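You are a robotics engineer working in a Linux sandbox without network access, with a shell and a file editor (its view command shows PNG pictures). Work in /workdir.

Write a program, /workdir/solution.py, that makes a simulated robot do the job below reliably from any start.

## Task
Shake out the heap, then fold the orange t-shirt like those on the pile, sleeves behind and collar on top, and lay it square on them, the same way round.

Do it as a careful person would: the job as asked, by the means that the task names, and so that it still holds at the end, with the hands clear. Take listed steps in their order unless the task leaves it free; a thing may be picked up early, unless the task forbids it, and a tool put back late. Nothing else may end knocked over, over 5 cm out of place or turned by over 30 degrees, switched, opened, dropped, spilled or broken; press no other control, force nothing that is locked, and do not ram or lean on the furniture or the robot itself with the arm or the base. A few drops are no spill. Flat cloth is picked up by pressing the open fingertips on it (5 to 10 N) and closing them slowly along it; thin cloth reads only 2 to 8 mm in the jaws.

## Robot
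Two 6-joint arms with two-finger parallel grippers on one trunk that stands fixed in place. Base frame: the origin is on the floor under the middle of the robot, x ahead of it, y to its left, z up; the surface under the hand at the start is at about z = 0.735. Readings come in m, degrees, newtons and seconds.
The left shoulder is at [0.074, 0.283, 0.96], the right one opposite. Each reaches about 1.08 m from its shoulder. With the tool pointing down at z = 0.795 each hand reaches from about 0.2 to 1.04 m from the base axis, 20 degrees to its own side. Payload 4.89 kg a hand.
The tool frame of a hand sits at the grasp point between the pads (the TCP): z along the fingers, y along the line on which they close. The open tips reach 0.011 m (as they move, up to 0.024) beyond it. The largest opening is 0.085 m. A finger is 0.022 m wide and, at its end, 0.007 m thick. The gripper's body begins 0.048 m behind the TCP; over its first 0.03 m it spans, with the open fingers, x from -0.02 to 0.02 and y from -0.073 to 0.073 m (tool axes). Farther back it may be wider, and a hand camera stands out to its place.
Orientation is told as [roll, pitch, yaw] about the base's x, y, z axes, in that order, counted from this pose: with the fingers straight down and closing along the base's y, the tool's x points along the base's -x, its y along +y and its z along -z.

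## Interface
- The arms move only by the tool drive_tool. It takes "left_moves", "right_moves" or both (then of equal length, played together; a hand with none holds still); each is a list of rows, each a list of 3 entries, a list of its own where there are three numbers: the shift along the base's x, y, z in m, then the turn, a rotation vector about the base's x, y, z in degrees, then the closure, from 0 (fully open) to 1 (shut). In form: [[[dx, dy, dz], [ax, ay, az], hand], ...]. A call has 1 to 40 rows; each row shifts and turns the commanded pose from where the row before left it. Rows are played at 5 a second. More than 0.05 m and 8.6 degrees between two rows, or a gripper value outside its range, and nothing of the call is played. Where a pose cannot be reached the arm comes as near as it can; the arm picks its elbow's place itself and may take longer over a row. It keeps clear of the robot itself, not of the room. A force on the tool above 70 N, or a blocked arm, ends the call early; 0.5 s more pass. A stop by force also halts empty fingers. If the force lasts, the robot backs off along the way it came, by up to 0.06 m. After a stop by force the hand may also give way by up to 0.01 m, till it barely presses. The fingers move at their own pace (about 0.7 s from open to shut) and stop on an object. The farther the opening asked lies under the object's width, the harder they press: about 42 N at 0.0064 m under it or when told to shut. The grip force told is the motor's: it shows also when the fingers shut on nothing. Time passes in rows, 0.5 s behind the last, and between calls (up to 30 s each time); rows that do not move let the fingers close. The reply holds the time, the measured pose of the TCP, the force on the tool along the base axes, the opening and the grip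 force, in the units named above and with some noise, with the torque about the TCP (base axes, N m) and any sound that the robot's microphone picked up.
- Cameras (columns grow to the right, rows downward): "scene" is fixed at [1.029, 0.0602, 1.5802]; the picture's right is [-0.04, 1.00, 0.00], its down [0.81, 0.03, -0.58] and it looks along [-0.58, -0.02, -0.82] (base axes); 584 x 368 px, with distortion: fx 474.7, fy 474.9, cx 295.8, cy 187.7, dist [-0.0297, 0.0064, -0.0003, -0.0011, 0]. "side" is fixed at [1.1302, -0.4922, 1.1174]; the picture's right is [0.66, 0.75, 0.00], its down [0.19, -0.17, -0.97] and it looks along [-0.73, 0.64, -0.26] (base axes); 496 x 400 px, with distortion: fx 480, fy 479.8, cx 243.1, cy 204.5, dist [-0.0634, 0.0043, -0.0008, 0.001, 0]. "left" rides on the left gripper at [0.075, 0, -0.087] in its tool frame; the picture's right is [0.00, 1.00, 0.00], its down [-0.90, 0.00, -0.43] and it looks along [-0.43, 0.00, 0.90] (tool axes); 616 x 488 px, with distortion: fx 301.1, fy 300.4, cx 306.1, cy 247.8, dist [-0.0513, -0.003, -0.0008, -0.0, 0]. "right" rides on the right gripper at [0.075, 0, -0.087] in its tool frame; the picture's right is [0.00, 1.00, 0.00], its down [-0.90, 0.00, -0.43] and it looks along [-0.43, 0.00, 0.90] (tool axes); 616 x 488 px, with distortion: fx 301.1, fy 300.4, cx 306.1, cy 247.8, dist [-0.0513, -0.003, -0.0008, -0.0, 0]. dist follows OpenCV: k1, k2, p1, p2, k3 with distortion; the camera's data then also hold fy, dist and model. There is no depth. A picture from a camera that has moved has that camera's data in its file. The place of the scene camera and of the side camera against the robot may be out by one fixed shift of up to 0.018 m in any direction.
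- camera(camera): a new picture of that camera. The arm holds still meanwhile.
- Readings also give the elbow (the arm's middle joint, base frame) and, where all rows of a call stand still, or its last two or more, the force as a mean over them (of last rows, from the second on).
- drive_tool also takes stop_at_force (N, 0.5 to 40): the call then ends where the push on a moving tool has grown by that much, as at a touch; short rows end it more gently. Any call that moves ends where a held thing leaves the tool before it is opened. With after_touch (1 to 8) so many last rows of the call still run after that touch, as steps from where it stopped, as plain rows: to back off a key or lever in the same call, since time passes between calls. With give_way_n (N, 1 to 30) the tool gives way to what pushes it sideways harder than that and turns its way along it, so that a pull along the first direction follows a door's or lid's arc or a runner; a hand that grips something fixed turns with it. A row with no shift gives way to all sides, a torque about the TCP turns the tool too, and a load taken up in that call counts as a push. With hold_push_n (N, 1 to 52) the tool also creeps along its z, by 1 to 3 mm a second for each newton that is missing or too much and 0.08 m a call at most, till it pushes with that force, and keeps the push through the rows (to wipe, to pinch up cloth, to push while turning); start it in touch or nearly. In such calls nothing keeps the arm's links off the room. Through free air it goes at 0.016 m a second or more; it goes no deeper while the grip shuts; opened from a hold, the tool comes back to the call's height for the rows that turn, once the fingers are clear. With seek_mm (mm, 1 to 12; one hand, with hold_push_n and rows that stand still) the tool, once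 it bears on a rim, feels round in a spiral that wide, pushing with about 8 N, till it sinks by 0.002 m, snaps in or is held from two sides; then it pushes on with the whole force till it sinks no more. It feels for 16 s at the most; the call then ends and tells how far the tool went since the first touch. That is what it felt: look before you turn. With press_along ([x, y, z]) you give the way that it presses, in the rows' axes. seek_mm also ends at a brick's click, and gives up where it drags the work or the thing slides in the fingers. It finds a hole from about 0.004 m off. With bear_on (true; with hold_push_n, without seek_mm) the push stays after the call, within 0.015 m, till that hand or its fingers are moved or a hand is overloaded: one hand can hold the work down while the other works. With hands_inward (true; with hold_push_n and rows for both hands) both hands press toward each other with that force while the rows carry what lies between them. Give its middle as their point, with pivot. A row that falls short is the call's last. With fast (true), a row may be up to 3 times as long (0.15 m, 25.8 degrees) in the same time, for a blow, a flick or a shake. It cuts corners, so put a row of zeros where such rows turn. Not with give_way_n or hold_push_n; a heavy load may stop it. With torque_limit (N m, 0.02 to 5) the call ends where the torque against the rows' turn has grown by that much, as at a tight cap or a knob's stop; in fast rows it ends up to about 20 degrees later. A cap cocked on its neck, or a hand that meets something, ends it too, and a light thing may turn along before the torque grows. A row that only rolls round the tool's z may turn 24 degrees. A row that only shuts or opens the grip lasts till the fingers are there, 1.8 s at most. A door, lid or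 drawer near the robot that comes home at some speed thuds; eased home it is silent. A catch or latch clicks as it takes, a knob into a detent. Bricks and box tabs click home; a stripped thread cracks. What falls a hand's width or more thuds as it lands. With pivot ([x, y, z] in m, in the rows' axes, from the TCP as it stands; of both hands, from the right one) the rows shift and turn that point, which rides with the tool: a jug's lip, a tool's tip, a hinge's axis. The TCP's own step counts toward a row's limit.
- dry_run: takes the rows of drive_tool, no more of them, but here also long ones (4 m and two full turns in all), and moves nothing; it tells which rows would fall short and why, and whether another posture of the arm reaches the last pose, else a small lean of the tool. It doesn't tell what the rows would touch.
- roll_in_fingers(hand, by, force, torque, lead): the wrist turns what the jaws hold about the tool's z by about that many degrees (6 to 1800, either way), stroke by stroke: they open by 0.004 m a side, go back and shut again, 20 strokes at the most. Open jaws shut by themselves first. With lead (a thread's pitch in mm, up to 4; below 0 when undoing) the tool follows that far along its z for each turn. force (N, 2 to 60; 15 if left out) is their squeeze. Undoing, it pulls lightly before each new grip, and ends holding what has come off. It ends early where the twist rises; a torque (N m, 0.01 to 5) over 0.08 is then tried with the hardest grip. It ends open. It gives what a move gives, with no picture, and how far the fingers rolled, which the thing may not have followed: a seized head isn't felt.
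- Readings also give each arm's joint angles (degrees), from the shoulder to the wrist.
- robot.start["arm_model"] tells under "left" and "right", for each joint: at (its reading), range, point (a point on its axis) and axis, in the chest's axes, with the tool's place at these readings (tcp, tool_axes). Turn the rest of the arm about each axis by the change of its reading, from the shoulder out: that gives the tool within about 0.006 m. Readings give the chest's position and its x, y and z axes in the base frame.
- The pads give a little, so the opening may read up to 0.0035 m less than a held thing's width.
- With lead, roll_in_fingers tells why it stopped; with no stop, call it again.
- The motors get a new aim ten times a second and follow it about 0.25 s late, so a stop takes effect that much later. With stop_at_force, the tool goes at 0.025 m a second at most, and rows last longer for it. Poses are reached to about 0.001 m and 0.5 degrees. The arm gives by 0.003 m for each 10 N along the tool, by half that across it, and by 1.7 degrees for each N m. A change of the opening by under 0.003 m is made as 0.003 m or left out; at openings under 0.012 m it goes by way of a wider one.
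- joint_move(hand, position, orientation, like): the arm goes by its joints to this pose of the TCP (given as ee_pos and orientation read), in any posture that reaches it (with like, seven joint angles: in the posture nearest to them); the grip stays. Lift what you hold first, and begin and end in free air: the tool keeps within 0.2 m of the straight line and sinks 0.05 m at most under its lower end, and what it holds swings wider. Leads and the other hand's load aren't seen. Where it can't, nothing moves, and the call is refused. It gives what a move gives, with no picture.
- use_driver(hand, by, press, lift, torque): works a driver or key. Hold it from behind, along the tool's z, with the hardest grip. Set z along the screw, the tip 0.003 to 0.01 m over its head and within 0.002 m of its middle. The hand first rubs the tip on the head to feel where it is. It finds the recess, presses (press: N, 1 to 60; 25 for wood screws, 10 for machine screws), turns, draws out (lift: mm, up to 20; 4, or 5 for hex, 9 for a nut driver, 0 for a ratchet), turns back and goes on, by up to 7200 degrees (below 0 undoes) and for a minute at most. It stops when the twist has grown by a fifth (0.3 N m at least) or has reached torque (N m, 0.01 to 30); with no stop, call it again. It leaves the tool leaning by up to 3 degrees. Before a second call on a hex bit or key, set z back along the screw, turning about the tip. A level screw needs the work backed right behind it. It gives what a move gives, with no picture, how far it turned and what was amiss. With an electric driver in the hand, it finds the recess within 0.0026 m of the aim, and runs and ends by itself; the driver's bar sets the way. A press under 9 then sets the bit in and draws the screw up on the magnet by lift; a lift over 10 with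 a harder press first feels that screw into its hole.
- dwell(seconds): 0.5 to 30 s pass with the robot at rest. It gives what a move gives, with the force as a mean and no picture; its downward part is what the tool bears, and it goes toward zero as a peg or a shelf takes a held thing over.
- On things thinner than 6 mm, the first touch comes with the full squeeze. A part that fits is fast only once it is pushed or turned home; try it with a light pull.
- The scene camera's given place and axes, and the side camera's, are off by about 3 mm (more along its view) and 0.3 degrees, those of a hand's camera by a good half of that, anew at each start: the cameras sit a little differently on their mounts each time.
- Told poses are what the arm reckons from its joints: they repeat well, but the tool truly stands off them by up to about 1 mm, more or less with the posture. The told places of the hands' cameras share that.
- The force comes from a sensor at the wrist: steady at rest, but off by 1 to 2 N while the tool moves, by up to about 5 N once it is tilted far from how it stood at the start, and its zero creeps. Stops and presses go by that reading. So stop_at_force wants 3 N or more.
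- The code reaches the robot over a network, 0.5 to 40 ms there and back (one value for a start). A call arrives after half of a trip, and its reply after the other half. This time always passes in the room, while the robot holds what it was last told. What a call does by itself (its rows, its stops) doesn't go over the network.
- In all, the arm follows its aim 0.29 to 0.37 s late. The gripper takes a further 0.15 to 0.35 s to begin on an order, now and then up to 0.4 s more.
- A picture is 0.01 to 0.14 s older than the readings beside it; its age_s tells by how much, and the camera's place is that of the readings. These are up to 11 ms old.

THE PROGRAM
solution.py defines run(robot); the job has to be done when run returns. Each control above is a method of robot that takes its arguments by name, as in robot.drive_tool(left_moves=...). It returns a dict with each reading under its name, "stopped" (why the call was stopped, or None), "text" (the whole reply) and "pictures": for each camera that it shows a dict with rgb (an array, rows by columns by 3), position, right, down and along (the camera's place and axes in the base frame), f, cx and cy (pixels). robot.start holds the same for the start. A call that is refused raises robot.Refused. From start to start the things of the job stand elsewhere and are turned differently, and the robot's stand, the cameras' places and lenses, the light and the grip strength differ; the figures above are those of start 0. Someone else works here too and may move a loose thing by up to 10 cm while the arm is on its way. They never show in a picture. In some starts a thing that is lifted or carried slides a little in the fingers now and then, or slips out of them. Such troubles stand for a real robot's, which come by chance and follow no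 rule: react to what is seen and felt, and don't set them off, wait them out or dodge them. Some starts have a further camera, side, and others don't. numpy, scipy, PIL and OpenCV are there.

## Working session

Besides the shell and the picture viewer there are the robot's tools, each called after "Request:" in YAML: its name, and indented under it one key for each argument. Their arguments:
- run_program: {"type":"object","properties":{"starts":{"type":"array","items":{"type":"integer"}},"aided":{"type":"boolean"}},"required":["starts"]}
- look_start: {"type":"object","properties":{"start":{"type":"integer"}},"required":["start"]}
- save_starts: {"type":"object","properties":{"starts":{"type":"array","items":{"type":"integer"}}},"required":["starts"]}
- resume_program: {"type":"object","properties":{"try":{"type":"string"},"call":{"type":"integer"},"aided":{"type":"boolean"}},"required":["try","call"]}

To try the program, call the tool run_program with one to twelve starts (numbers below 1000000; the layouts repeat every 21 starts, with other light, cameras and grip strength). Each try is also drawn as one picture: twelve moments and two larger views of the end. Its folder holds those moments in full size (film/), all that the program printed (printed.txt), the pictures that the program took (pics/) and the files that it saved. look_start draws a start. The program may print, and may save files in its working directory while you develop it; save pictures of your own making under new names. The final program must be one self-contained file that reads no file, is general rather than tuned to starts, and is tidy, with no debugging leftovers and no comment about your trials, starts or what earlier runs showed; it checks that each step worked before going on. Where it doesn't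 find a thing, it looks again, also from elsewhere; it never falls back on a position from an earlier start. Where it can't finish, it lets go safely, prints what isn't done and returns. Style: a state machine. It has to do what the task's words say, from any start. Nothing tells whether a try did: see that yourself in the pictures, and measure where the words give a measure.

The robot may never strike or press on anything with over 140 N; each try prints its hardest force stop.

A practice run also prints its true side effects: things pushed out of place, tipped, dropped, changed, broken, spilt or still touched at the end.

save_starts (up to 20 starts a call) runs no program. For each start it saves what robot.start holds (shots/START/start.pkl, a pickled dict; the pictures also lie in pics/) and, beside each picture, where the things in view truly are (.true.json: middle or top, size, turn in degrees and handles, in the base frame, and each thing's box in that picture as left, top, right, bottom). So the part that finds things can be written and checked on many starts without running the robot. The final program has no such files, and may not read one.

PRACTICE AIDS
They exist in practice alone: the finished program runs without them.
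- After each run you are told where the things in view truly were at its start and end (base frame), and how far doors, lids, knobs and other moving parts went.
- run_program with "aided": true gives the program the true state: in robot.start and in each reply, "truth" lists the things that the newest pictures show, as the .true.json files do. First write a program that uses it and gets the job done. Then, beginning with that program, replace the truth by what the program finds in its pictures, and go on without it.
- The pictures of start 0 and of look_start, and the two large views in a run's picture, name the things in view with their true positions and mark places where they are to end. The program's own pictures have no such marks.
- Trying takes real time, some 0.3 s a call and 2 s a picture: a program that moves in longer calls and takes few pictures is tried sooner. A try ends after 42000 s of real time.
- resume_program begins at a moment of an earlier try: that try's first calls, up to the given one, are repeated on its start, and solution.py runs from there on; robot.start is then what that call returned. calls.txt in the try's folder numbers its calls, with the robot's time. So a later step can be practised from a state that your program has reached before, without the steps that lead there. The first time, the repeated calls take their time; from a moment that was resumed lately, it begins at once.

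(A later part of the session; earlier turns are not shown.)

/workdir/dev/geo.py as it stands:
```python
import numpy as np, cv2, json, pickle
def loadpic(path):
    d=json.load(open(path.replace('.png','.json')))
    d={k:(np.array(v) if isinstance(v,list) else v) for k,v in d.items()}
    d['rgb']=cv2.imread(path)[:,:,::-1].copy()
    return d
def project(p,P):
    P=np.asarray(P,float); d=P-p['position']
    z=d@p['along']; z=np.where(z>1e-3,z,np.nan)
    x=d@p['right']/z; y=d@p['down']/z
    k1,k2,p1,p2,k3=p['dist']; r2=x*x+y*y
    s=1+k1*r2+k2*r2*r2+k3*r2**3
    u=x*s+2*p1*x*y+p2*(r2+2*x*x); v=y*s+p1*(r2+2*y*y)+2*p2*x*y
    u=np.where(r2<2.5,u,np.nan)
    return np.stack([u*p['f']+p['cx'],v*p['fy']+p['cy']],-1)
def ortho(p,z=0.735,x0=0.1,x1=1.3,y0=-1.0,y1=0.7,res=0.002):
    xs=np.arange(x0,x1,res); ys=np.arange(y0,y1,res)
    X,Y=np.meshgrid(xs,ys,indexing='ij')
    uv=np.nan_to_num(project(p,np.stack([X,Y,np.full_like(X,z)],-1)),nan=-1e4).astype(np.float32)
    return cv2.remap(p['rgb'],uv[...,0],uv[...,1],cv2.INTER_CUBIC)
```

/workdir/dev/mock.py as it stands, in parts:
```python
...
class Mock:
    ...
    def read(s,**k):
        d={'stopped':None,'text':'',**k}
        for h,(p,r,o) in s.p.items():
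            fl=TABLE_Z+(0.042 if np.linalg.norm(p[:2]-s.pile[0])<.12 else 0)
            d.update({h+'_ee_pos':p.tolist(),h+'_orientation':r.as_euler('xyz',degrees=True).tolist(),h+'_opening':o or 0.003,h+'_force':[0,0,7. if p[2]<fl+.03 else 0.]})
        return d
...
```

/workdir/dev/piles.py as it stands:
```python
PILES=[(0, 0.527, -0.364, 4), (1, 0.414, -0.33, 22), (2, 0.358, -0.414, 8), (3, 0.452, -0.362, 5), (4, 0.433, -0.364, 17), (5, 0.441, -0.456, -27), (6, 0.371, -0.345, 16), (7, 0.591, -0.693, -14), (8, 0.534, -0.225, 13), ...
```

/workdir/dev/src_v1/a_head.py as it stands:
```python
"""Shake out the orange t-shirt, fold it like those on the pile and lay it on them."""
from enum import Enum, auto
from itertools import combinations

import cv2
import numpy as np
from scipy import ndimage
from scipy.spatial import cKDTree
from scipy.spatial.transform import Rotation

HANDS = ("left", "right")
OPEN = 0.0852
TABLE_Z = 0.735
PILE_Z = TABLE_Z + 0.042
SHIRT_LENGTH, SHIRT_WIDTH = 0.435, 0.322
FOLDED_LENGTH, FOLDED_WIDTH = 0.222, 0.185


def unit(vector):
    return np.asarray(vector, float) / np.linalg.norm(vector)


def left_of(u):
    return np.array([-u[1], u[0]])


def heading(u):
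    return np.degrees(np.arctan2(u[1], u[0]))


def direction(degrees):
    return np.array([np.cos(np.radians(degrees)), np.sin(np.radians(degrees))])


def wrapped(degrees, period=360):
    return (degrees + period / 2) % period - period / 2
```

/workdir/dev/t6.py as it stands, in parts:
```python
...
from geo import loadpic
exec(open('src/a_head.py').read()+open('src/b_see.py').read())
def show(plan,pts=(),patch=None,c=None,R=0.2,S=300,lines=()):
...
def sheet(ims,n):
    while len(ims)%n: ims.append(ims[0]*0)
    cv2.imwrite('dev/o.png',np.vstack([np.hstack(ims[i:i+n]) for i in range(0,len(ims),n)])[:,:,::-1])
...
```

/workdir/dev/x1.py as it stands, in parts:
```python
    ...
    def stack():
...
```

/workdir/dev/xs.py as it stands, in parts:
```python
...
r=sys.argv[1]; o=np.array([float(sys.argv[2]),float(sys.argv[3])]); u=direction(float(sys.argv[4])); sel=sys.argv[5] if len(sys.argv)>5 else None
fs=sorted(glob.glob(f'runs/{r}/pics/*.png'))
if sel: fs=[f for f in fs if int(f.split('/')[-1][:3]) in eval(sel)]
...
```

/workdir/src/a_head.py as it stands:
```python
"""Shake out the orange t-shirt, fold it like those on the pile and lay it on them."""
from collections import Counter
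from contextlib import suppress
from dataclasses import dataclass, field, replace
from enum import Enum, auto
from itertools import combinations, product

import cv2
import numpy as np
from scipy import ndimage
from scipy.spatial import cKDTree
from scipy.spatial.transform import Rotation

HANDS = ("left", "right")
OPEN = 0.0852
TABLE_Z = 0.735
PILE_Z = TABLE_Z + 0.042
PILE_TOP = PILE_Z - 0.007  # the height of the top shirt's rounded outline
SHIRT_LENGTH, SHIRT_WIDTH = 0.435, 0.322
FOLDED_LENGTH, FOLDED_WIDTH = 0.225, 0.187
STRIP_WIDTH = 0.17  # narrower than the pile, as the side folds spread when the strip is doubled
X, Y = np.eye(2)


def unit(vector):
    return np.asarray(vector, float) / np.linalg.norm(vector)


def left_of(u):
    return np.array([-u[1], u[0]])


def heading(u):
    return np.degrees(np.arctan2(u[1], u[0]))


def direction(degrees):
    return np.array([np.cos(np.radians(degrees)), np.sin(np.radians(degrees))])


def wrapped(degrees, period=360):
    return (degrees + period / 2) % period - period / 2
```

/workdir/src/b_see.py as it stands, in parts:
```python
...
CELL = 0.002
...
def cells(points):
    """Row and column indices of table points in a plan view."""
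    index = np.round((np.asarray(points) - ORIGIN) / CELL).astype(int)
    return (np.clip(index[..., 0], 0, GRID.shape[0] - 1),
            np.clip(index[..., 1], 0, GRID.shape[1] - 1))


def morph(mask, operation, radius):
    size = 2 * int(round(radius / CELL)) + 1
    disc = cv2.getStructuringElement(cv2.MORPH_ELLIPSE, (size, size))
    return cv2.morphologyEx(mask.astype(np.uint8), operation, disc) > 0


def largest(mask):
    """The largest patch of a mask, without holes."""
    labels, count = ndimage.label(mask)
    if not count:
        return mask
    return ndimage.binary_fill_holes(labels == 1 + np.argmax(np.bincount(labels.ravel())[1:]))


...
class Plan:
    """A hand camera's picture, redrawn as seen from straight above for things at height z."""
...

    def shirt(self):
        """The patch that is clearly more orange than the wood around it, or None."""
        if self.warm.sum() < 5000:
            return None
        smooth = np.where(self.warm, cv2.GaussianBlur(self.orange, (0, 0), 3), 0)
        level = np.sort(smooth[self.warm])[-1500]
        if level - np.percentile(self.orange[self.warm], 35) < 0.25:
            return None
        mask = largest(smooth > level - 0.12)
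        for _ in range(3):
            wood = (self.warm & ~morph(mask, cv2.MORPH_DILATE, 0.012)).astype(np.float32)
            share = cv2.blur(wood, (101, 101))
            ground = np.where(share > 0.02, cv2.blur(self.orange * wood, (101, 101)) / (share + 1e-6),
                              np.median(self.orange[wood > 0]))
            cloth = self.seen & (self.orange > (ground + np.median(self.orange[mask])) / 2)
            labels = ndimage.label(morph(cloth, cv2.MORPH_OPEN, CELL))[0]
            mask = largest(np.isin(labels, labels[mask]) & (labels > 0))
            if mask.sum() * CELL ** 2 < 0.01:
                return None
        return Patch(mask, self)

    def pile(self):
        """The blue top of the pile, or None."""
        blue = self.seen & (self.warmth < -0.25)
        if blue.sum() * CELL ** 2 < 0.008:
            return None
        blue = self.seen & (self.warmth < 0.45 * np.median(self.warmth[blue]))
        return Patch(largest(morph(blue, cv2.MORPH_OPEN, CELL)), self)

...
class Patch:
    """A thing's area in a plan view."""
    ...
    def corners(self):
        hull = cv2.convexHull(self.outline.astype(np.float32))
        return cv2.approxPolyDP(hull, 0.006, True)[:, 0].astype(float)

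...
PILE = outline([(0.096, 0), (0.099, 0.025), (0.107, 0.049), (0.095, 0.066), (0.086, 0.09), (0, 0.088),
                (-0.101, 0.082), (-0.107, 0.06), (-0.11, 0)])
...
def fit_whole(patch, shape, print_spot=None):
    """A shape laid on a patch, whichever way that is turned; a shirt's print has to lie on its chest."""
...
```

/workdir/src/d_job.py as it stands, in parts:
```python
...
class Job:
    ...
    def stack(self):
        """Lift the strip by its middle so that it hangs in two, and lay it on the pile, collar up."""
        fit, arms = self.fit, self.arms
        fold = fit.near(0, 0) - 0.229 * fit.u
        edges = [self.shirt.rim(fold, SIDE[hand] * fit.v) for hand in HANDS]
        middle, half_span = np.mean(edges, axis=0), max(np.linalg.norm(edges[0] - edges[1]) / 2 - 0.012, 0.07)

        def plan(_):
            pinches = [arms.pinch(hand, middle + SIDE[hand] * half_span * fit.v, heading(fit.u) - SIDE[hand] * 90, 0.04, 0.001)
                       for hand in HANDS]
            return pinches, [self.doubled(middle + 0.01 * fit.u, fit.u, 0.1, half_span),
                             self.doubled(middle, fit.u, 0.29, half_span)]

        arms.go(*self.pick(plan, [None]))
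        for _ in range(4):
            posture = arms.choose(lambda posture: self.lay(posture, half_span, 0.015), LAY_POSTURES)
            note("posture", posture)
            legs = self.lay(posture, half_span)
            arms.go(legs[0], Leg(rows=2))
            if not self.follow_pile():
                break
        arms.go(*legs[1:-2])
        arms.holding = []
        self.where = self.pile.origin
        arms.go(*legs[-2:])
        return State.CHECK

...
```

View /workdir/dev/o.png

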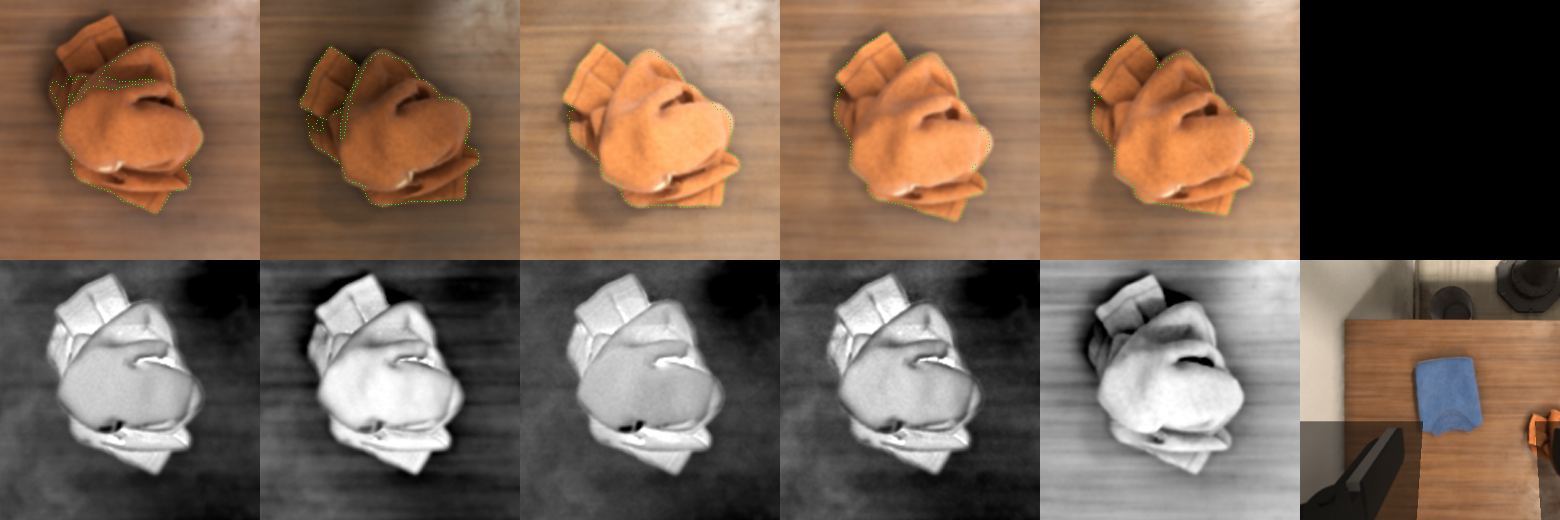

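```bash
cd /workdir; cat > dev/t21.py <<'EOF'
exec(open('dev/t6.py').read().split("if __name__")[0])
np.set_printoptions(precision=2,suppress=True,linewidth=200)
self=Plan(loadpic('runs/017_start10/pics/004_right.png'),TABLE_Z)
span=(-0.45,-1.05); band=(0.4,0.7); axis=1
along = np.arange(span[0], span[1], CELL * np.sign(span[1] - span[0]))
points = np.stack(np.meshgrid(along, np.arange(*band, CELL), indexing="ij"), axis=-1)
index = cells(points[..., ::-1] if axis else points)
ignored = ~self.seen[index] | (self.warmth[index] < -0.2)
profile = np.ma.median(np.ma.masked_where(ignored, self.warmth[index]), axis=1)
print(np.array(profile[::4])); print((~ignored).sum(1)[::4]); print(self.warmth[index][10][::4])
EOF
python3 dev/t21.py; grep -h "^edges" runs/017*/log.txt; cat dev/mock.py | head -80
```

```text
[0.75 0.77 0.79 0.79 0.76 0.75 0.74 0.73 0.75 0.76 0.75 0.73 0.67 0.74 0.76 0.78 0.78 0.77 0.77 0.76 0.76 0.76 0.77 0.79 0.79 0.79 0.78 0.78 0.8  0.8  0.79 0.79 0.77 0.79 0.78 0.78 0.76 0.74 0.75
 0.61 0.19 0.18 0.18 0.17 0.17 0.17 0.17 0.17 0.17 0.17 0.17 0.17 0.17 0.17 0.16 0.16 0.16 0.16 0.16 0.16 0.16 0.16 0.16 0.16 0.16 0.16 0.16 0.16 0.16 0.16 0.16 0.16 0.16 0.16 0.   0.  ]
[ 52  52  53  53  54  54  55  56  57  58  60  91 148 148 148 148 148 148 148 148 148 148 148 148 148 148 148 148 148 148 148 148 148 148 148 148 148 148 148 148 148 148 148 148 148 148 148 148 148
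 148 148 148 148 148 148 148 148 148 148 148 148 148 148 148 148 142 123 105  87  71  54  39  24   9   0   0]
[ 0.77  0.82  0.81  0.79  0.78  0.81  0.83  0.81  0.79  0.77  0.75  0.68  0.65 -0.08 -0.46 -0.45 -0.44 -0.45 -0.47 -0.47 -0.47 -0.45 -0.44 -0.43 -0.43 -0.44 -0.46 -0.5  -0.51 -0.51 -0.51 -0.49 -0.45
 -0.42 -0.38 -0.38 -0.44 -0.47]
edges 0.388 0.426 -0.49 lane 0.423 0.0 pile [ 0.613 -0.438] 7.1414
edges 0.188 0.332 -0.86 lane 0.34 0.0 pile [ 0.441 -0.523] 26.0882
edges 0.19 0.48 -0.71 lane 0.34 0.0 pile [ 0.359 -0.414] 8.8808
edges 0.182 0.476 -0.71 lane 0.34 0.0 pile [ 0.437 -0.456] -26.3844
edges 0.39 0.23 -0.956 lane 0.425 -0.03 pile [ 0.592 -0.693] -13.5023
edges 0.284 0.574 -0.61 lane 0.34 0.161 pile [ 0.531 -0.225] 13.2258
import sys,json,glob,os,traceback
src=''.join(open(f'src/{n}.py').read() for n in ('a_head','b_see','c_move','d_job'))
V='-v' in sys.argv
def note(*a):
    if V: print('   ',*[round(float(x),4) if isinstance(x,(float,np.floating)) else x for x in a])
exec(compile(src,'solution.py','exec')); np.set_printoptions(precision=3,suppress=True)
exec(open('dev/piles.py').read())
EDGES={0:(.28,-.71),1:(.23,-.71),2:(.19,-.714),3:(.29,-.66),4:(.24,-.756),5:(.19,-.714),6:(.19,-.706),7:(.385,-.958),8:(.29,-.61),9:(.285,-.66)}
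def poly(shape,o,u): return o+shape[:,:2]@np.vstack([u,left_of(u)])
class Mock:
    class Refused(Exception): pass
    def __init__(s,k):
        _,x,y,a=PILES[k]; s.pile=[np.array([x,y]),direction(a)]; s.near,s.wall=EDGES.get(k,(max(.19,x-.24),y-.27))
        T=[]
        for f in glob.glob(f'shots/{k}/pics/*.true.json'):
            t=json.load(open(f)); T+= t if isinstance(t,list) else t['things']
        o=[x for x in T if 'orange' in x['name']][0]; a,b=[np.array(c[:2]) for c in o['own_corners'][2:]]
        s.heap(a,b)
        s.p={'left':[np.array([.69,.35,1.03]),Rotation.identity(),OPEN],'right':[np.array([.55,-.28,1.08]),Rotation.identity(),OPEN]}
        s.start=s.read(); s.t=0; s.z=TABLE_Z; s.calls=0
    def heap(s,a,b):
        m=(a+b)/2; v=left_of(unit(b-a)); s.shirt=np.array([a,m+.085*v+.3*(a-m),m+.085*v+.3*(b-m),b,m-.085*v+.3*(b-m),m-.085*v+.3*(a-m)]); s.sun=None
    def read(s,**k):
        d={'stopped':None,'text':'',**k}
        for h,(p,r,o) in s.p.items():
            fl=TABLE_Z+(0.042 if np.linalg.norm(p[:2]-s.pile[0])<.12 else 0)
            d.update({h+'_ee_pos':p.tolist(),h+'_orientation':r.as_euler('xyz',degrees=True).tolist(),h+'_opening':o or 0.003,h+'_force':[0,0,7. if p[2]<fl+.03 else 0.]})
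        return d
    def dry_run(s,**k):
        for m in k.values():
            assert len(m)<=40
            if sum(np.linalg.norm(r[0]) for r in m)>4 or sum(np.linalg.norm(r[1]) for r in m)>720: raise s.Refused('dry too long')
        return {'text':'ok'}
    def drive_tool(s,fast=False,stop_at_force=None,**k):
        n={len(m) for m in k.values()}; assert len(n)==1 and 1<=max(n)<=40; s.t+=max(n)*.2+.5; s.calls+=1
        for i in range(max(n)):
            for h,m in k.items():
                d,a,c=m[i]; f=3 if fast else 1; assert np.linalg.norm(d)<=.05*f and np.linalg.norm(a)<=8.6*f and 0<=c<=1; json.dumps(m)
                p=s.p[h[:-6]]; p[0]=p[0]+d; p[1]=Rotation.from_rotvec(a,degrees=True)*p[1]; p[2]=(1-c)*OPEN
                assert p[0][2]>TABLE_Z+.015
            if stop_at_force and s.p['left'][0][1]-s.p['right'][0][1]>.49: return s.read(stopped='force')
        return s.read()
    def camera(s,camera):
        p,r,_=s.p[camera]; R=r.as_matrix()@np.diag([-1,1,-1]); c=dict(position=p+R@[.075,0,-.087],right=R@[0,1,0],down=R@unit([-.9,0,-.43]),along=R@unit([-.43,0,.9]),f=301.,cx=306.,cy=247.)
        im=np.full((488,616,3),150,np.uint8)
        def fill(P,z,col):
            P=np.vstack([np.linspace(a,b,12) for a,b in zip(P,np.roll(P,-1,0))]) if len(P)<20 else P
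            d=np.c_[P,np.full(len(P),z)]-c['position']; w=np.maximum(d@c['along'],.01)
            cv2.fillPoly(im,[np.round(16*np.c_[d@c['right']/w*301+306,d@c['down']/w*301+247]).astype(np.int32)],col,cv2.LINE_AA,4)
        fill(np.array([[s.near,s.wall],[s.near+.8,s.wall],[s.near+.8,s.wall+1.2],[s.near,s.wall+1.2]]),TABLE_Z,(135,100,75))
        fill(poly(PILE,*s.pile),PILE_TOP,(70,100,160))
        if s.shirt is not None: fill(s.shirt,s.z+.004,(205,120,62))
        if s.sun is not None: fill(s.sun+.031*direction(np.arange(0,360,15)).T,s.z+.004,(230,220,170))
        return s.read(pictures={camera:{**c,'rgb':im}})
def test(k):
    m=Mock(k); job=Job(m); seq=[]
    def wrap(name,after):
        f=getattr(job,name)
        def g(*a):
            seq.append(name); r=f(*a); after(r,*a); return r
        setattr(job,name,g)
    def lie(shape,dy=0):
        o=np.array([job.hem_x+.44,job.lane_y+dy]); m.shirt=poly(shape,o,X); m.sun=o-.165*X
    def shaken(r):
        if r is State.INSPECT: x=max(job.hem_x,.38)+.05; m.shirt=np.array([(x,-.16),(x+.2,-.16),(x+.26,-.23),(x+.26,.23),(x+.2,.16),(x,.16)])+[0,job.lane_y]
    def pulled(r): t=job.arms.tip('right')[:2]; a=job.farthest_corners()[1]; m.heap(a,t)
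    def stacked(r):
        m.z=PILE_Z+.014; m.shirt=poly(PILE*1.03,*m.pile); m.sun=m.pile[0]-.05*m.pile[1]
    def slid(r,goal):
        if m.z>PILE_Z: m.shirt=m.shirt+goal-m.pile[0]; m.sun=m.sun+goal-m.pile[0]
        m.pile[0]=goal
    wrap('shake_out',shaken); wrap('pull_nearer',pulled); wrap('spread',lambda r:lie(FLAT)); wrap('fold_right',lambda r:lie(HALF_FOLDED,-.04)); wrap('fold_left',lambda r:lie(STRIP,-.02)); wrap('stack',stacked); wrap('slide_pile',slid)
    job.run(); print(k,round(m.t),m.calls,' '.join(seq))
for k in [int(a) for a in sys.argv[1:] if a!='-v'] or range(20):
    try: test(k)
    except Exception: print(k,traceback.format_exc()[-700:])
```

```bash
cd /workdir; cat > dev/t21.py <<'EOF'
exec(open('dev/t6.py').read().split("if __name__")[0])
L=Plan(loadpic('runs/017_start10/pics/003_left.png'),TABLE_Z);R=Plan(loadpic('runs/017_start10/pics/004_right.png'),TABLE_Z)
ims=[]
for p in (L,R):
    s=p.shirt(); print(s and (s.centre,s.area,s.whole)); ims.append(show(p,patch=s,c=np.array([0.6,-0.2]),R=0.6,S=500))
sheet(ims,2)
EOF
python3 dev/t21.py
```

```text
(array([ 0.73780291, -0.10647714]), 0.022567999999999998, np.False_)
(array([ 0.49330801, -0.53874448]), 0.104256, np.False_)
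```

View /workdir/dev/o.png

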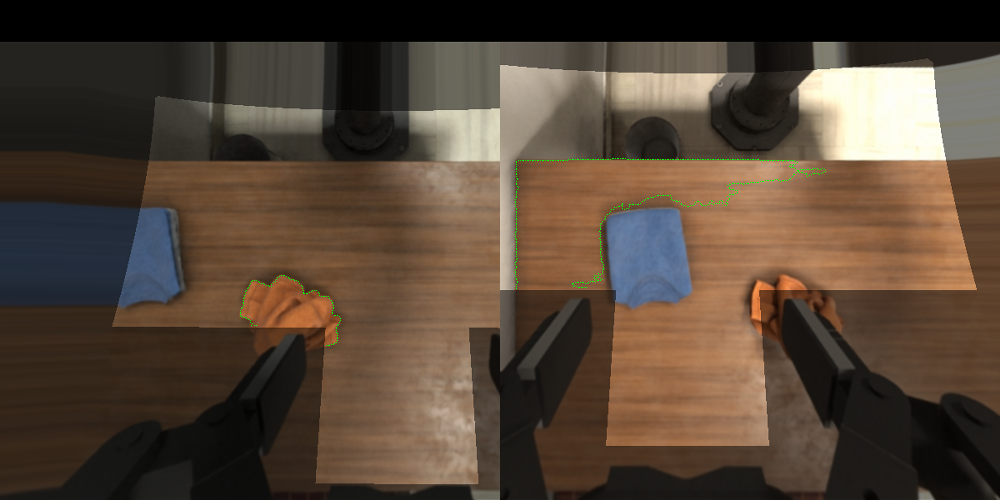

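```bash
cd /workdir; python3 - <<'EOF'
s=open('src/b_see.py').read()
old=s[s.index("    def shirt(self):"):s.index("    def pile(self):")]
new='''    def shirt(self):
        """The patch that is clearly more orange than the wood around it, or None."""
        if self.warm.sum() < 5000:
            return None
        smooth = np.where(self.warm, cv2.GaussianBlur(self.orange, (0, 0), 3), 0)
        mask = largest(smooth > np.sort(smooth[self.warm])[-1500] - 0.12)
        for _ in range(3):
            wood = (self.warm & ~morph(mask, cv2.MORPH_DILATE, 0.012)).astype(np.float32)
            if not wood.any() or not 0.002 < mask.sum() * CELL ** 2 < 0.2:
                return None
            share = cv2.blur(wood, (101, 101))
            ground = np.where(share > 0.02, cv2.blur(self.orange * wood, (101, 101)) / (share + 1e-6),
                              np.median(self.orange[wood > 0]))
            cloth = self.seen & (self.orange > (ground + np.median(self.orange[mask])) / 2)
            labels = ndimage.label(morph(morph(cloth, cv2.MORPH_OPEN, CELL), cv2.MORPH_CLOSE, 0.006))[0]
            mask = largest(np.isin(labels, labels[mask]) & (labels > 0))
        if not 0.01 < mask.sum() * CELL ** 2 < 0.2:
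            return None
        return Patch(mask, self)

    def steps(self, points, normals, width):
        """How much more orange it is within an outline than beyond it, at the points where both sides show."""
        inside, outside = cells(points - width * normals), cells(points + width * normals)
        return (self.orange[inside] - self.orange[outside])[self.seen[inside] & self.seen[outside] & self.warm[inside]]

'''
open('src/b_see.py','w').write(s.replace(old,new))
EOF
cat > dev/t22.py <<'EOF'
exec(open('dev/t6.py').read().split("if __name__")[0])
import json,pickle,hashlib
out=[];seen=set()
for f in sorted(glob.glob('runs/*/pics/*.png'))+sorted(glob.glob('shots/*/pics/*.png')):
    if not('left' in f or 'right' in f): continue
    J=json.load(open(f[:-3]+'json'))
    if J['position'][2]<1.08 or J['along'][2]>-0.8: continue
    h=hashlib.md5(open(f,'rb').read()).hexdigest()
    if h in seen: continue
    seen.add(h)
    pl=Plan(loadpic(f),TABLE_Z+0.004); s=pl.shirt()
    if s is None: out.append((f,None)); continue
    st=pl.steps(s.outline,s.normals,0.012)
    out.append((f,dict(area=s.area,whole=bool(s.whole),n=len(st),q=np.percentile(st,[10,25,50]) if len(st) else np.zeros(3),warmth=np.median(pl.warmth[s.mask]),c=s.centre)))
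pickle.dump(out,open('dev/t22.pkl','wb'))
print(len(out),sum(o is None for _,o in out))
for f,o in sorted([x for x in out if x[1]],key=lambda x:x[1]['q'][1])[:60]: print(f[5:-4].replace('/pics',''),round(o['area'],3),o['whole'],o['n'],o['q'].round(2),round(float(o['warmth']),2))
EOF
time python3 dev/t22.py
```

```text
246 14
017_start7/110_right 0.084 False 934 [0.02 0.04 0.07] 0.55
009_start24/005_right 0.09 False 1184 [0.02 0.05 0.07] 0.7
017_start10/004_right 0.108 False 1123 [0.03 0.07 0.4 ] 0.75
010_start0/035_left 0.072 False 715 [0.03 0.07 0.64] 1.1
017_start10/005_right 0.106 False 943 [0.03 0.09 0.49] 0.76
002_start0/003_right 0.102 False 764 [0.03 0.1  0.47] 0.63
017_start2/125_right 0.026 True 505 [0.08 0.24 0.6 ] 0.86
017_start2/094_right 0.022 False 226 [0.24 0.29 0.66] 1.12
017_start7/143_right 0.023 True 424 [0.23 0.31 0.75] 0.75
017_start2/124_left 0.02 True 420 [0.19 0.34 0.62] 0.79
016_start6/106_left 0.018 True 346 [0.28 0.37 0.71] 0.72
/18/000_left 0.033 True 332 [0.31 0.37 0.51] 1.01
015_start6/107_left 0.018 True 326 [0.3  0.37 0.8 ] 0.72
011_start6/093_left 0.019 True 336 [0.3  0.38 0.66] 0.72
/15/000_left 0.037 True 365 [0.29 0.41 0.52] 1.0
/18/000_right 0.027 True 389 [0.3  0.42 0.53] 1.0
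/16/000_left 0.035 True 340 [0.35 0.43 0.6 ] 1.07
017_start12/000_left 0.036 True 351 [0.33 0.44 0.54] 0.98
009_start22/000_left 0.035 True 356 [0.35 0.44 0.54] 0.93
009_start21/008_right 0.029 True 307 [0.27 0.44 0.54] 0.87
009_start29/008_right 0.029 True 301 [0.34 0.46 0.61] 1.06
017_start12/004_right 0.023 False 248 [0.25 0.46 0.61] 0.94
/3/000_left 0.035 True 361 [0.37 0.47 0.57] 0.99
003_start2/000_left 0.036 True 339 [0.38 0.47 0.58] 1.01
009_start24/000_right 0.026 False 249 [0.22 0.48 0.58] 1.0
/4/000_left 0.034 False 224 [0.38 0.48 0.57] 0.92
009_start24/000_left 0.032 False 237 [0.34 0.48 0.56] 1.1
009_start25/000_right 0.031 False 277 [0.25 0.49 0.73] 0.94
002_start0/000_right 0.021 False 198 [0.38 0.49 0.61] 1.04
/15/000_right 0.025 False 217 [0.4  0.5  0.64] 0.96
017_start12/003_left 0.032 True 337 [0.45 0.5  0.56] 0.98
009_start26/000_left 0.035 False 287 [0.42 0.5  0.59] 1.0
/17/000_left 0.035 False 328 [0.4 0.5 0.6] 1.05
009_start23/000_right 0.029 False 268 [0.35 0.51 0.69] 0.94
009_start27/000_left 0.032 True 321 [0.43 0.51 0.58] 0.97
009_start28/000_right 0.01 False 127 [0.44 0.51 0.55] 0.94
009_start24/008_right 0.03 True 308 [0.45 0.51 0.65] 1.0
/11/000_left 0.015 False 135 [0.45 0.52 0.59] 1.0
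017_start12/000_right 0.027 False 158 [0.37 0.52 0.67] 1.0
003_start2/000_right 0.028 True 312 [0.39 0.52 0.71] 1.06
002_start0/000_left 0.017 False 182 [0.39 0.52 0.61] 1.06
010_start5/000_left 0.028 False 264 [0.39 0.53 0.59] 1.1
017_start5/000_left 0.028 False 264 [0.39 0.53 0.59] 1.1
003_start6/000_left 0.033 False 318 [0.46 0.53 0.61] 1.01
017_start10/000_left 0.02 False 175 [0.46 0.53 0.62] 1.11
017_start7/012_right 0.029 True 303 [0.42 0.53 0.66] 0.95
017_start7/124_right 0.056 False 359 [0.46 0.53 0.6 ] 0.89
003_start0/016_left 0.035 False 512 [0.33 0.53 0.68] 1.01
009_start27/008_right 0.029 True 297 [0.46 0.54 0.64] 0.98
009_start23/000_left 0.035 True 348 [0.46 0.54 0.63] 1.01
009_start26/008_right 0.029 True 306 [0.43 0.54 0.63] 0.95
009_start22/008_right 0.03 True 315 [0.44 0.54 0.65] 0.86
009_start30/008_right 0.029 True 312 [0.4  0.54 0.67] 0.94
017_start10/020_left 0.032 True 339 [0.46 0.54 0.63] 1.09
017_start7/003_left 0.015 False 155 [0.51 0.54 0.62] 1.0
010_start5/000_right 0.029 False 261 [0.42 0.54 0.74] 1.22
017_start5/000_right 0.029 False 261 [0.42 0.54 0.74] 1.22
/17/000_right 0.03 True 331 [0.37 0.54 0.69] 1.03
017_start10/008_left 0.032 True 336 [0.48 0.55 0.63] 1.09
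009_start30/000_right 0.023 False 214 [0.36 0.55 0.68] 1.01
real	0m24.568s
user	0m24.642s
sys	0m0.556s
```

```bash
cd /workdir; cat > dev/t23.py <<'EOF'
exec(open('dev/t6.py').read().split("if __name__")[0])
import pickle
out=pickle.load(open('dev/t22.pkl','rb'))
fs=[f for f,o in out if o is None]+[f for f,o in sorted([x for x in out if x[1]],key=lambda x:x[1]['q'][1])[:15]]
ims=[]
for f in fs:
    pl=Plan(loadpic(f),TABLE_Z+0.004); s=pl.shirt(); im=show(pl,patch=s,c=loadpic(f)['position'][:2]+[0.08,0],R=0.42,S=250).copy(); cv2.putText(im,f[5:-4].replace('/pics','').replace('start',''),(2,12),0,0.42,(255,255,255),1); ims.append(im)
sheet(ims,6)
EOF
python3 dev/t23.py
```

```text
(no output)
```

View /workdir/dev/o.png

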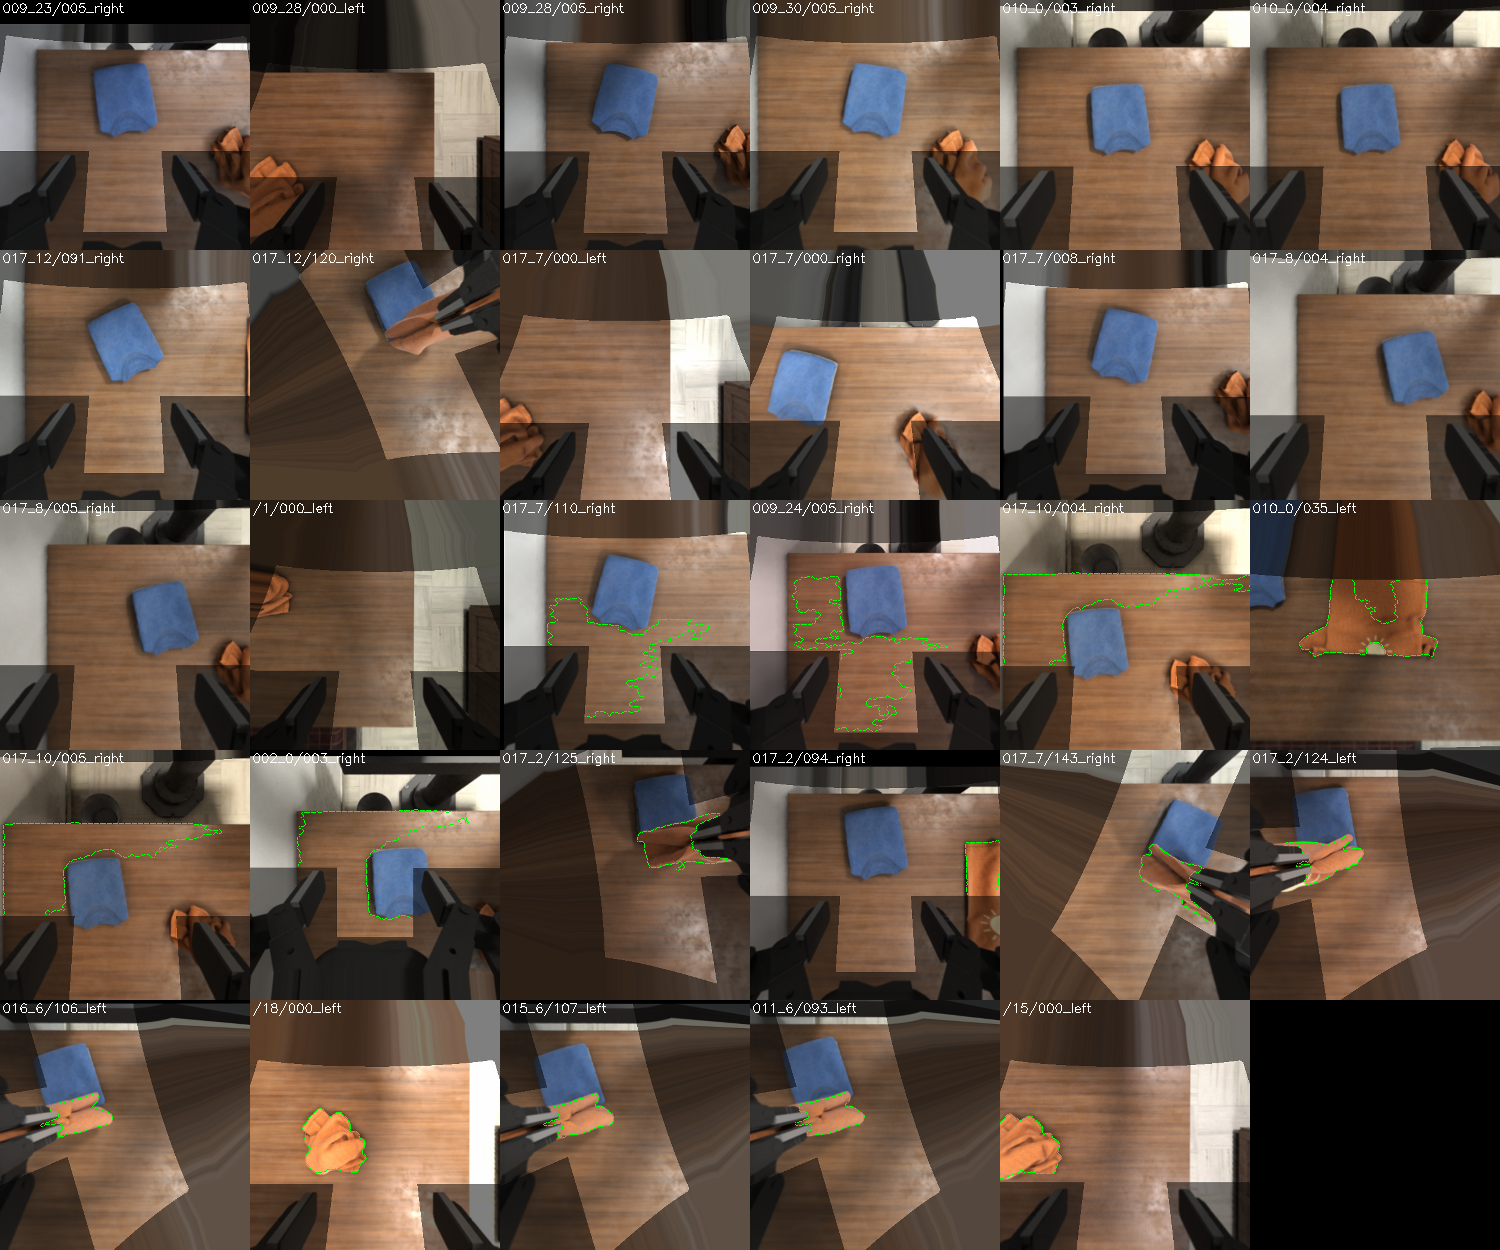

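```bash
cd /workdir; python3 - <<'EOF'
s=open('src/b_see.py').read()
s=s.replace("for _ in range(3):\n            wood","for _ in range(4):\n            wood")
s=s.replace('''        if not 0.01 < mask.sum() * CELL ** 2 < 0.2:
            return None
        return Patch(mask, self)

    def steps(self, points, normals, width):
        """How much more orange it is within an outline than beyond it, at the points where both sides show."""
        inside, outside = cells(points - width * normals), cells(points + width * normals)
        return (self.orange[inside] - self.orange[outside])[self.seen[inside] & self.seen[outside] & self.warm[inside]]
''','''        if not 0.01 < mask.sum() * CELL ** 2 < 0.2:
            return None
        stands_out = np.median(self.orange[mask]) - np.percentile(self.orange[wood > 0], 80)
        DBG.append(stands_out)
        return Patch(mask, self)
''')
open('src/b_see.py','w').write(s)
s=open('dev/t22.py').read()
s=s.replace("out=[];","DBG=[];out=[];").replace("st=pl.steps(s.outline,s.normals,0.012)","st=[DBG[-1]]").replace("[:60]","[:16]")
open('dev/t22.py','w').write(s)
EOF
python3 dev/t22.py
cat > dev/t24.py <<'EOF'
exec(open('dev/t6.py').read().split("if __name__")[0])
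import json
DBG=[]
ims=[]
for r,k in (('017_start12',128),('017_start5',125),('017_start7',150)):
  for f in sorted(glob.glob(f'runs/{r}/pics/*.png')):
    if int(f.split('/')[-1][:3])<k or not('left' in f or 'right' in f): continue
    J=json.load(open(f[:-3]+'json'))
    if J['position'][2]<1.25 or J['along'][2]>-0.8: continue
    pl=Plan(loadpic(f),TABLE_Z+0.004); s=pl.shirt()
    if not s or (ims and np.linalg.norm(s.centre-last)<0.003): continue
    last=s.centre
    pair=max(combinations(s.corners(),2),key=lambda p:np.linalg.norm(p[0]-p[1]))
    im=show(pl,[(q,(0,0,255)) for q in pair],patch=s,R=0.3,S=300).copy(); cv2.putText(im,f[9:-4].replace('/pics','')+' %.3f'%s.area,(2,12),0,0.42,(255,255,255),1); ims.append(im)
sheet(ims,5)
EOF
python3 dev/t24.py
```

```text
246 14
017_start7/110_right 0.082 False 1 [0.01 0.01 0.01] 0.56
017_start10/004_right 0.109 False 1 [0.01 0.01 0.01] 0.75
017_start10/005_right 0.106 False 1 [0.01 0.01 0.01] 0.76
002_start0/003_right 0.102 False 1 [0.09 0.09 0.09] 0.62
009_start24/005_right 0.111 False 1 [0.09 0.09 0.09] 0.7
017_start7/143_right 0.023 True 1 [0.12 0.12 0.12] 0.75
017_start2/125_right 0.026 True 1 [0.27 0.27 0.27] 0.86
017_start2/124_left 0.02 True 1 [0.28 0.28 0.28] 0.79
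015_start6/107_left 0.018 True 1 [0.29 0.29 0.29] 0.72
016_start6/106_left 0.018 True 1 [0.29 0.29 0.29] 0.72
011_start6/093_left 0.019 True 1 [0.3 0.3 0.3] 0.71
016_start6/107_right 0.011 False 1 [0.34 0.34 0.34] 0.72
015_start6/108_right 0.011 False 1 [0.35 0.35 0.35] 0.72
011_start6/094_right 0.011 False 1 [0.35 0.35 0.35] 0.72
009_start24/000_right 0.026 False 1 [0.38 0.38 0.38] 1.0
/18/000_right 0.027 True 1 [0.38 0.38 0.38] 1.0
```

View /workdir/dev/o.png

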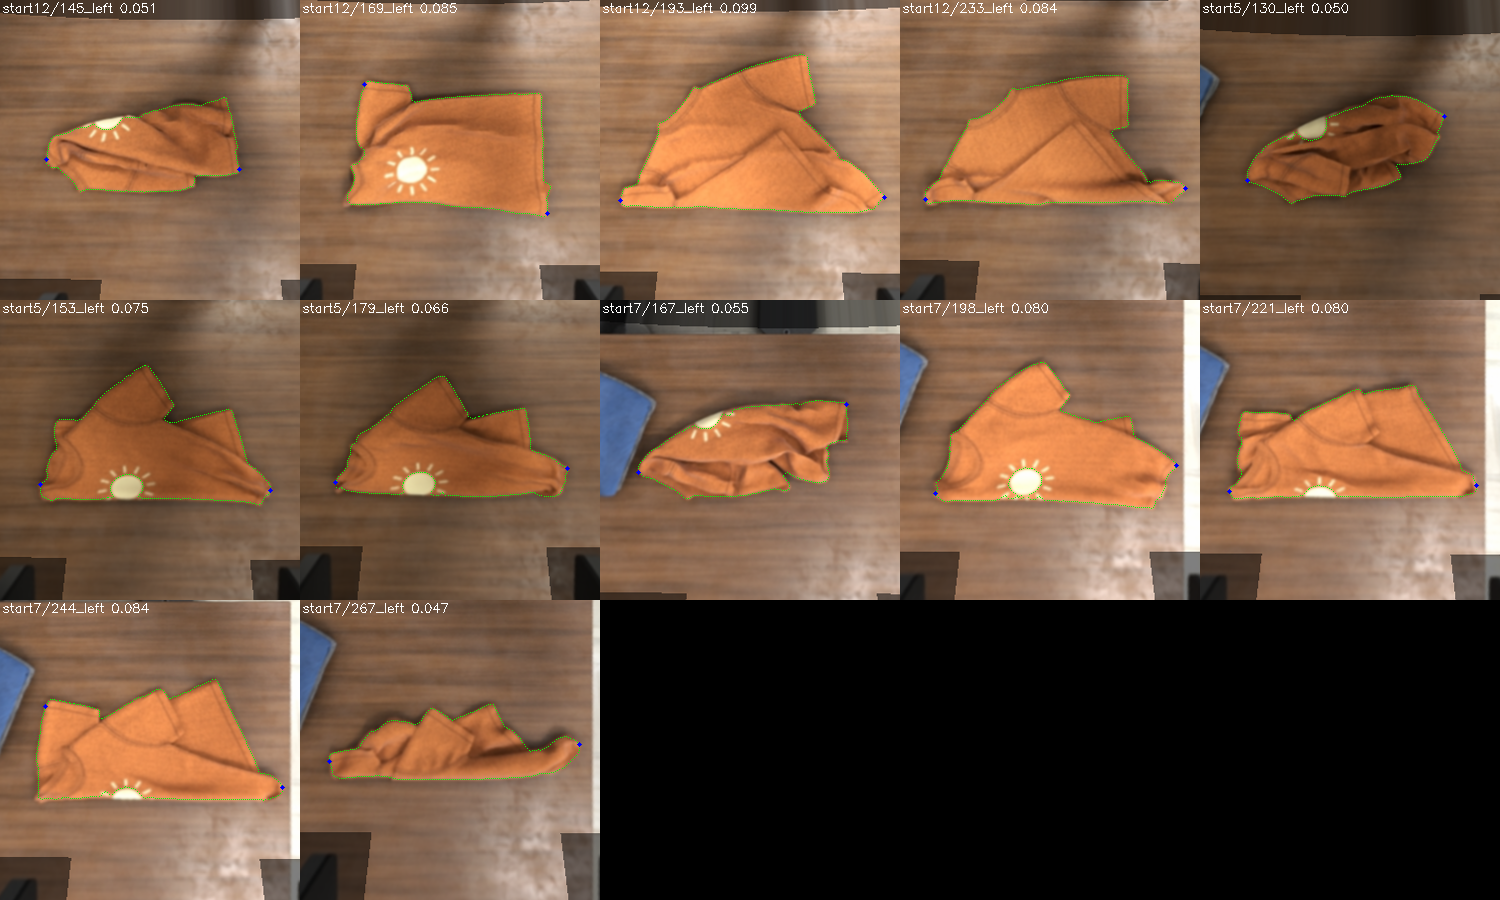

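```bash
cd /workdir; grep -v "truth\|area" runs/017_start7/log.txt | awk '/== LOCATE_PILE/{p=1} /== TAKE_BACK/{p=0} /== FINISH/{p=1} p' | grep -v "   dry" | cut -c1-190; tail -5 runs/017_start7/printed.txt
cat > dev/t25.py <<'EOF'
exec(open('dev/t6.py').read().split("if __name__")[0])
import json
DBG=[]
ims=[]
for f in sorted(glob.glob('runs/017_start7/pics/*right.png')):
    J=json.load(open(f[:-3]+'json'))
    if J['position'][2]<1.12 or J['along'][2]>-0.8 or int(f.split('/')[-1][:3])<100 or J['position'][1]>-0.2: continue
    pl=Plan(loadpic(f),PILE_TOP); s=pl.pile()
    if s:
        fit=fit_whole(s,PILE); print(f,fit.origin,heading(fit.u),fit.error)
    im=show(pl,c=np.array([0.6,-0.53]),R=0.33,S=300).copy(); cv2.putText(im,f[9:-4].replace('/pics',''),(2,12),0,0.42,(255,255,255),1); ims.append(im)
sheet(ims,4)
EOF
python3 dev/t25.py
```

```text
== LOCATE_PILE
 #93 t=120.5 r6 l[0.517 0.381 1.08 ][0 0 0] Fz1.1 o85.3 g0 r[ 0.673 -0.693  1.056][ 0 12  0] Fz-0.4 o85.3 g0 
pile [ 0.592 -0.693] -13.5102 0.0011
== FETCH_PILE
 #96 t=124.2 r5 l[0.517 0.381 1.08 ][0 0 0] Fz0.0 o85.3 g0 r[ 0.56  -0.824  0.92 ][   0   10 -103] Fz-0.2 o85.3 g0 
 #97 t=131.9 r17 r[ 0.506 -0.521  0.917][   0   30 -104] Fz-0.5 o84.8 g0 
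 #99 t=135.4 r5 l[0.517 0.381 1.08 ][0 0 0] Fz-0.3 o85.3 g0 r[ 0.623 -0.373  1.056][-1 12  0] Fz-0.5 o84.8 g0 
pile [ 0.585 -0.393] -23.9041 0.0011
== INSPECT
 #102 t=139.2 r6 l[ 0.574 -0.06   1.253][ 0 -3  0] Fz0.1 o85.3 g0 r[ 0.52  -0.379  1.081][0 0 0] Fz-0.6 o85.3 g0 
== LOCATE_PILE
 #105 t=143.1 r6 l[0.518 0.381 1.079][0 0 0] Fz0.2 o85.3 g0 r[ 0.666 -0.393  1.056][ 0 12  0] Fz-0.2 o85.3 g0 
pile [ 0.585 -0.393] -23.8325 0.0011
== STACK
option None 0
 #108 t=146.4 r4 l[0.637 0.013 0.829][  0   0 -88] Fz0.4 o39.5 g0 r[ 0.644 -0.141  0.831][ 0  0 92] Fz0.1 o40.0 g0 
 #111 t=148.0 r13 l[0.638 0.013 0.76 ][  0   0 -88] Fz5.7 o40.0 g1 r[ 0.645 -0.141  0.76 ][ 0  0 92] Fz0.8 o40.0 g0 
 #112 t=148.8 r13 l[0.638 0.013 0.76 ][  0   0 -88] Fz5.5 o40.0 g0 r[ 0.645 -0.141  0.76 ][ 0  0 92] Fz3.6 o40.0 g1 
 #113 t=149.7 r13 l[0.638 0.013 0.76 ][  0   0 -88] Fz5.5 o40.0 g1 r[ 0.645 -0.141  0.759][ 0  0 92] Fz6.8 o40.0 g1 
 #114 t=155.5 r108 l[0.638 0.013 0.762][  0   0 -88] Fz4.6 o3.9 g29 r[ 0.645 -0.141  0.761][ 0  0 92] Fz6.8 o4.4 g6 
 #115 t=157.5 r33 l[0.638 0.013 1.05 ][  0   0 -88] Fz-0.9 o3.9 g29 r[ 0.645 -0.141  1.05 ][ 0  0 92] Fz-0.7 o4.4 g6 
posture (0, (0, 0))
 #119 t=161.2 r57 l[ 0.696 -0.357  1.032][  40   -2 -115] Fz-0.1 o3.6 g29 r[ 0.65  -0.507  1.038][ 0  0 66] Fz-0.6 o4.4 g6 
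follow [(array([ 0.068, -0.028]), np.float64(-1.5), np.float64(0.0041)), (array([ 0.   , -0.001]), np.float64(-0.1), np.float64(0.0027))]
 #124 t=164.6 r61 l[ 0.53  -0.285  0.833][   0    0 -114] Fz0.5 o3.6 g30 r[ 0.47  -0.427  0.833][ 0  0 66] Fz0.3 o4.4 g6 
 #127 t=167.3 r34 l[ 0.526 -0.283  0.892][   0    0 -114] Fz-0.2 o34.8 g0 r[ 0.465 -0.424  0.893][ 0  0 66] Fz-0.5 o35.1 g0 
== CHECK
 #129 t=171.1 r5 l[0.517 0.38  1.08 ][0 0 0] Fz0.3 o85.3 g0 r[ 0.67  -0.393  1.135][ 0 12  0] Fz-0.8 o85.3 g0 
packet [-0.112  0.126 -0.106  0.11 ] [0.238 0.216] 0.7744 None None
SHAKE_OUT: a move ended early (stopped in row 3 (right hand): the force on the tool passed its limit at 70 N (the readings are from after the stop); the commanded pose is now the measured one)
SHAKE_OUT has been tried too often.
Not done: the shirt does not lie neatly folded on the pile.
runs/017_start7/pics/110_right.png [ 0.59222589 -0.69306068] -13.510215247703501 0.0010971300664503762
runs/017_start7/pics/117_right.png [ 0.58458449 -0.39259727] -23.904115974955733 0.0010941120088438783
runs/017_start7/pics/124_right.png [ 0.58518538 -0.39312259] -23.832460341292236 0.0011134680681013263
runs/017_start7/pics/143_right.png [ 0.57020417 -0.36377231] 63.93062542991664 0.007673533792497767
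runs/017_start7/pics/274_right.png [ 0.55059855 -0.65896518] -45.115119139604936 0.0011210580296593278
runs/017_start7/pics/280_right.png [ 0.54512491 -0.68347364] -42.446180147651596 0.0010953943115012306
runs/017_start7/pics/287_right.png [ 0.55239369 -0.66938397] -33.184696990820015 0.0010375370312079191
```

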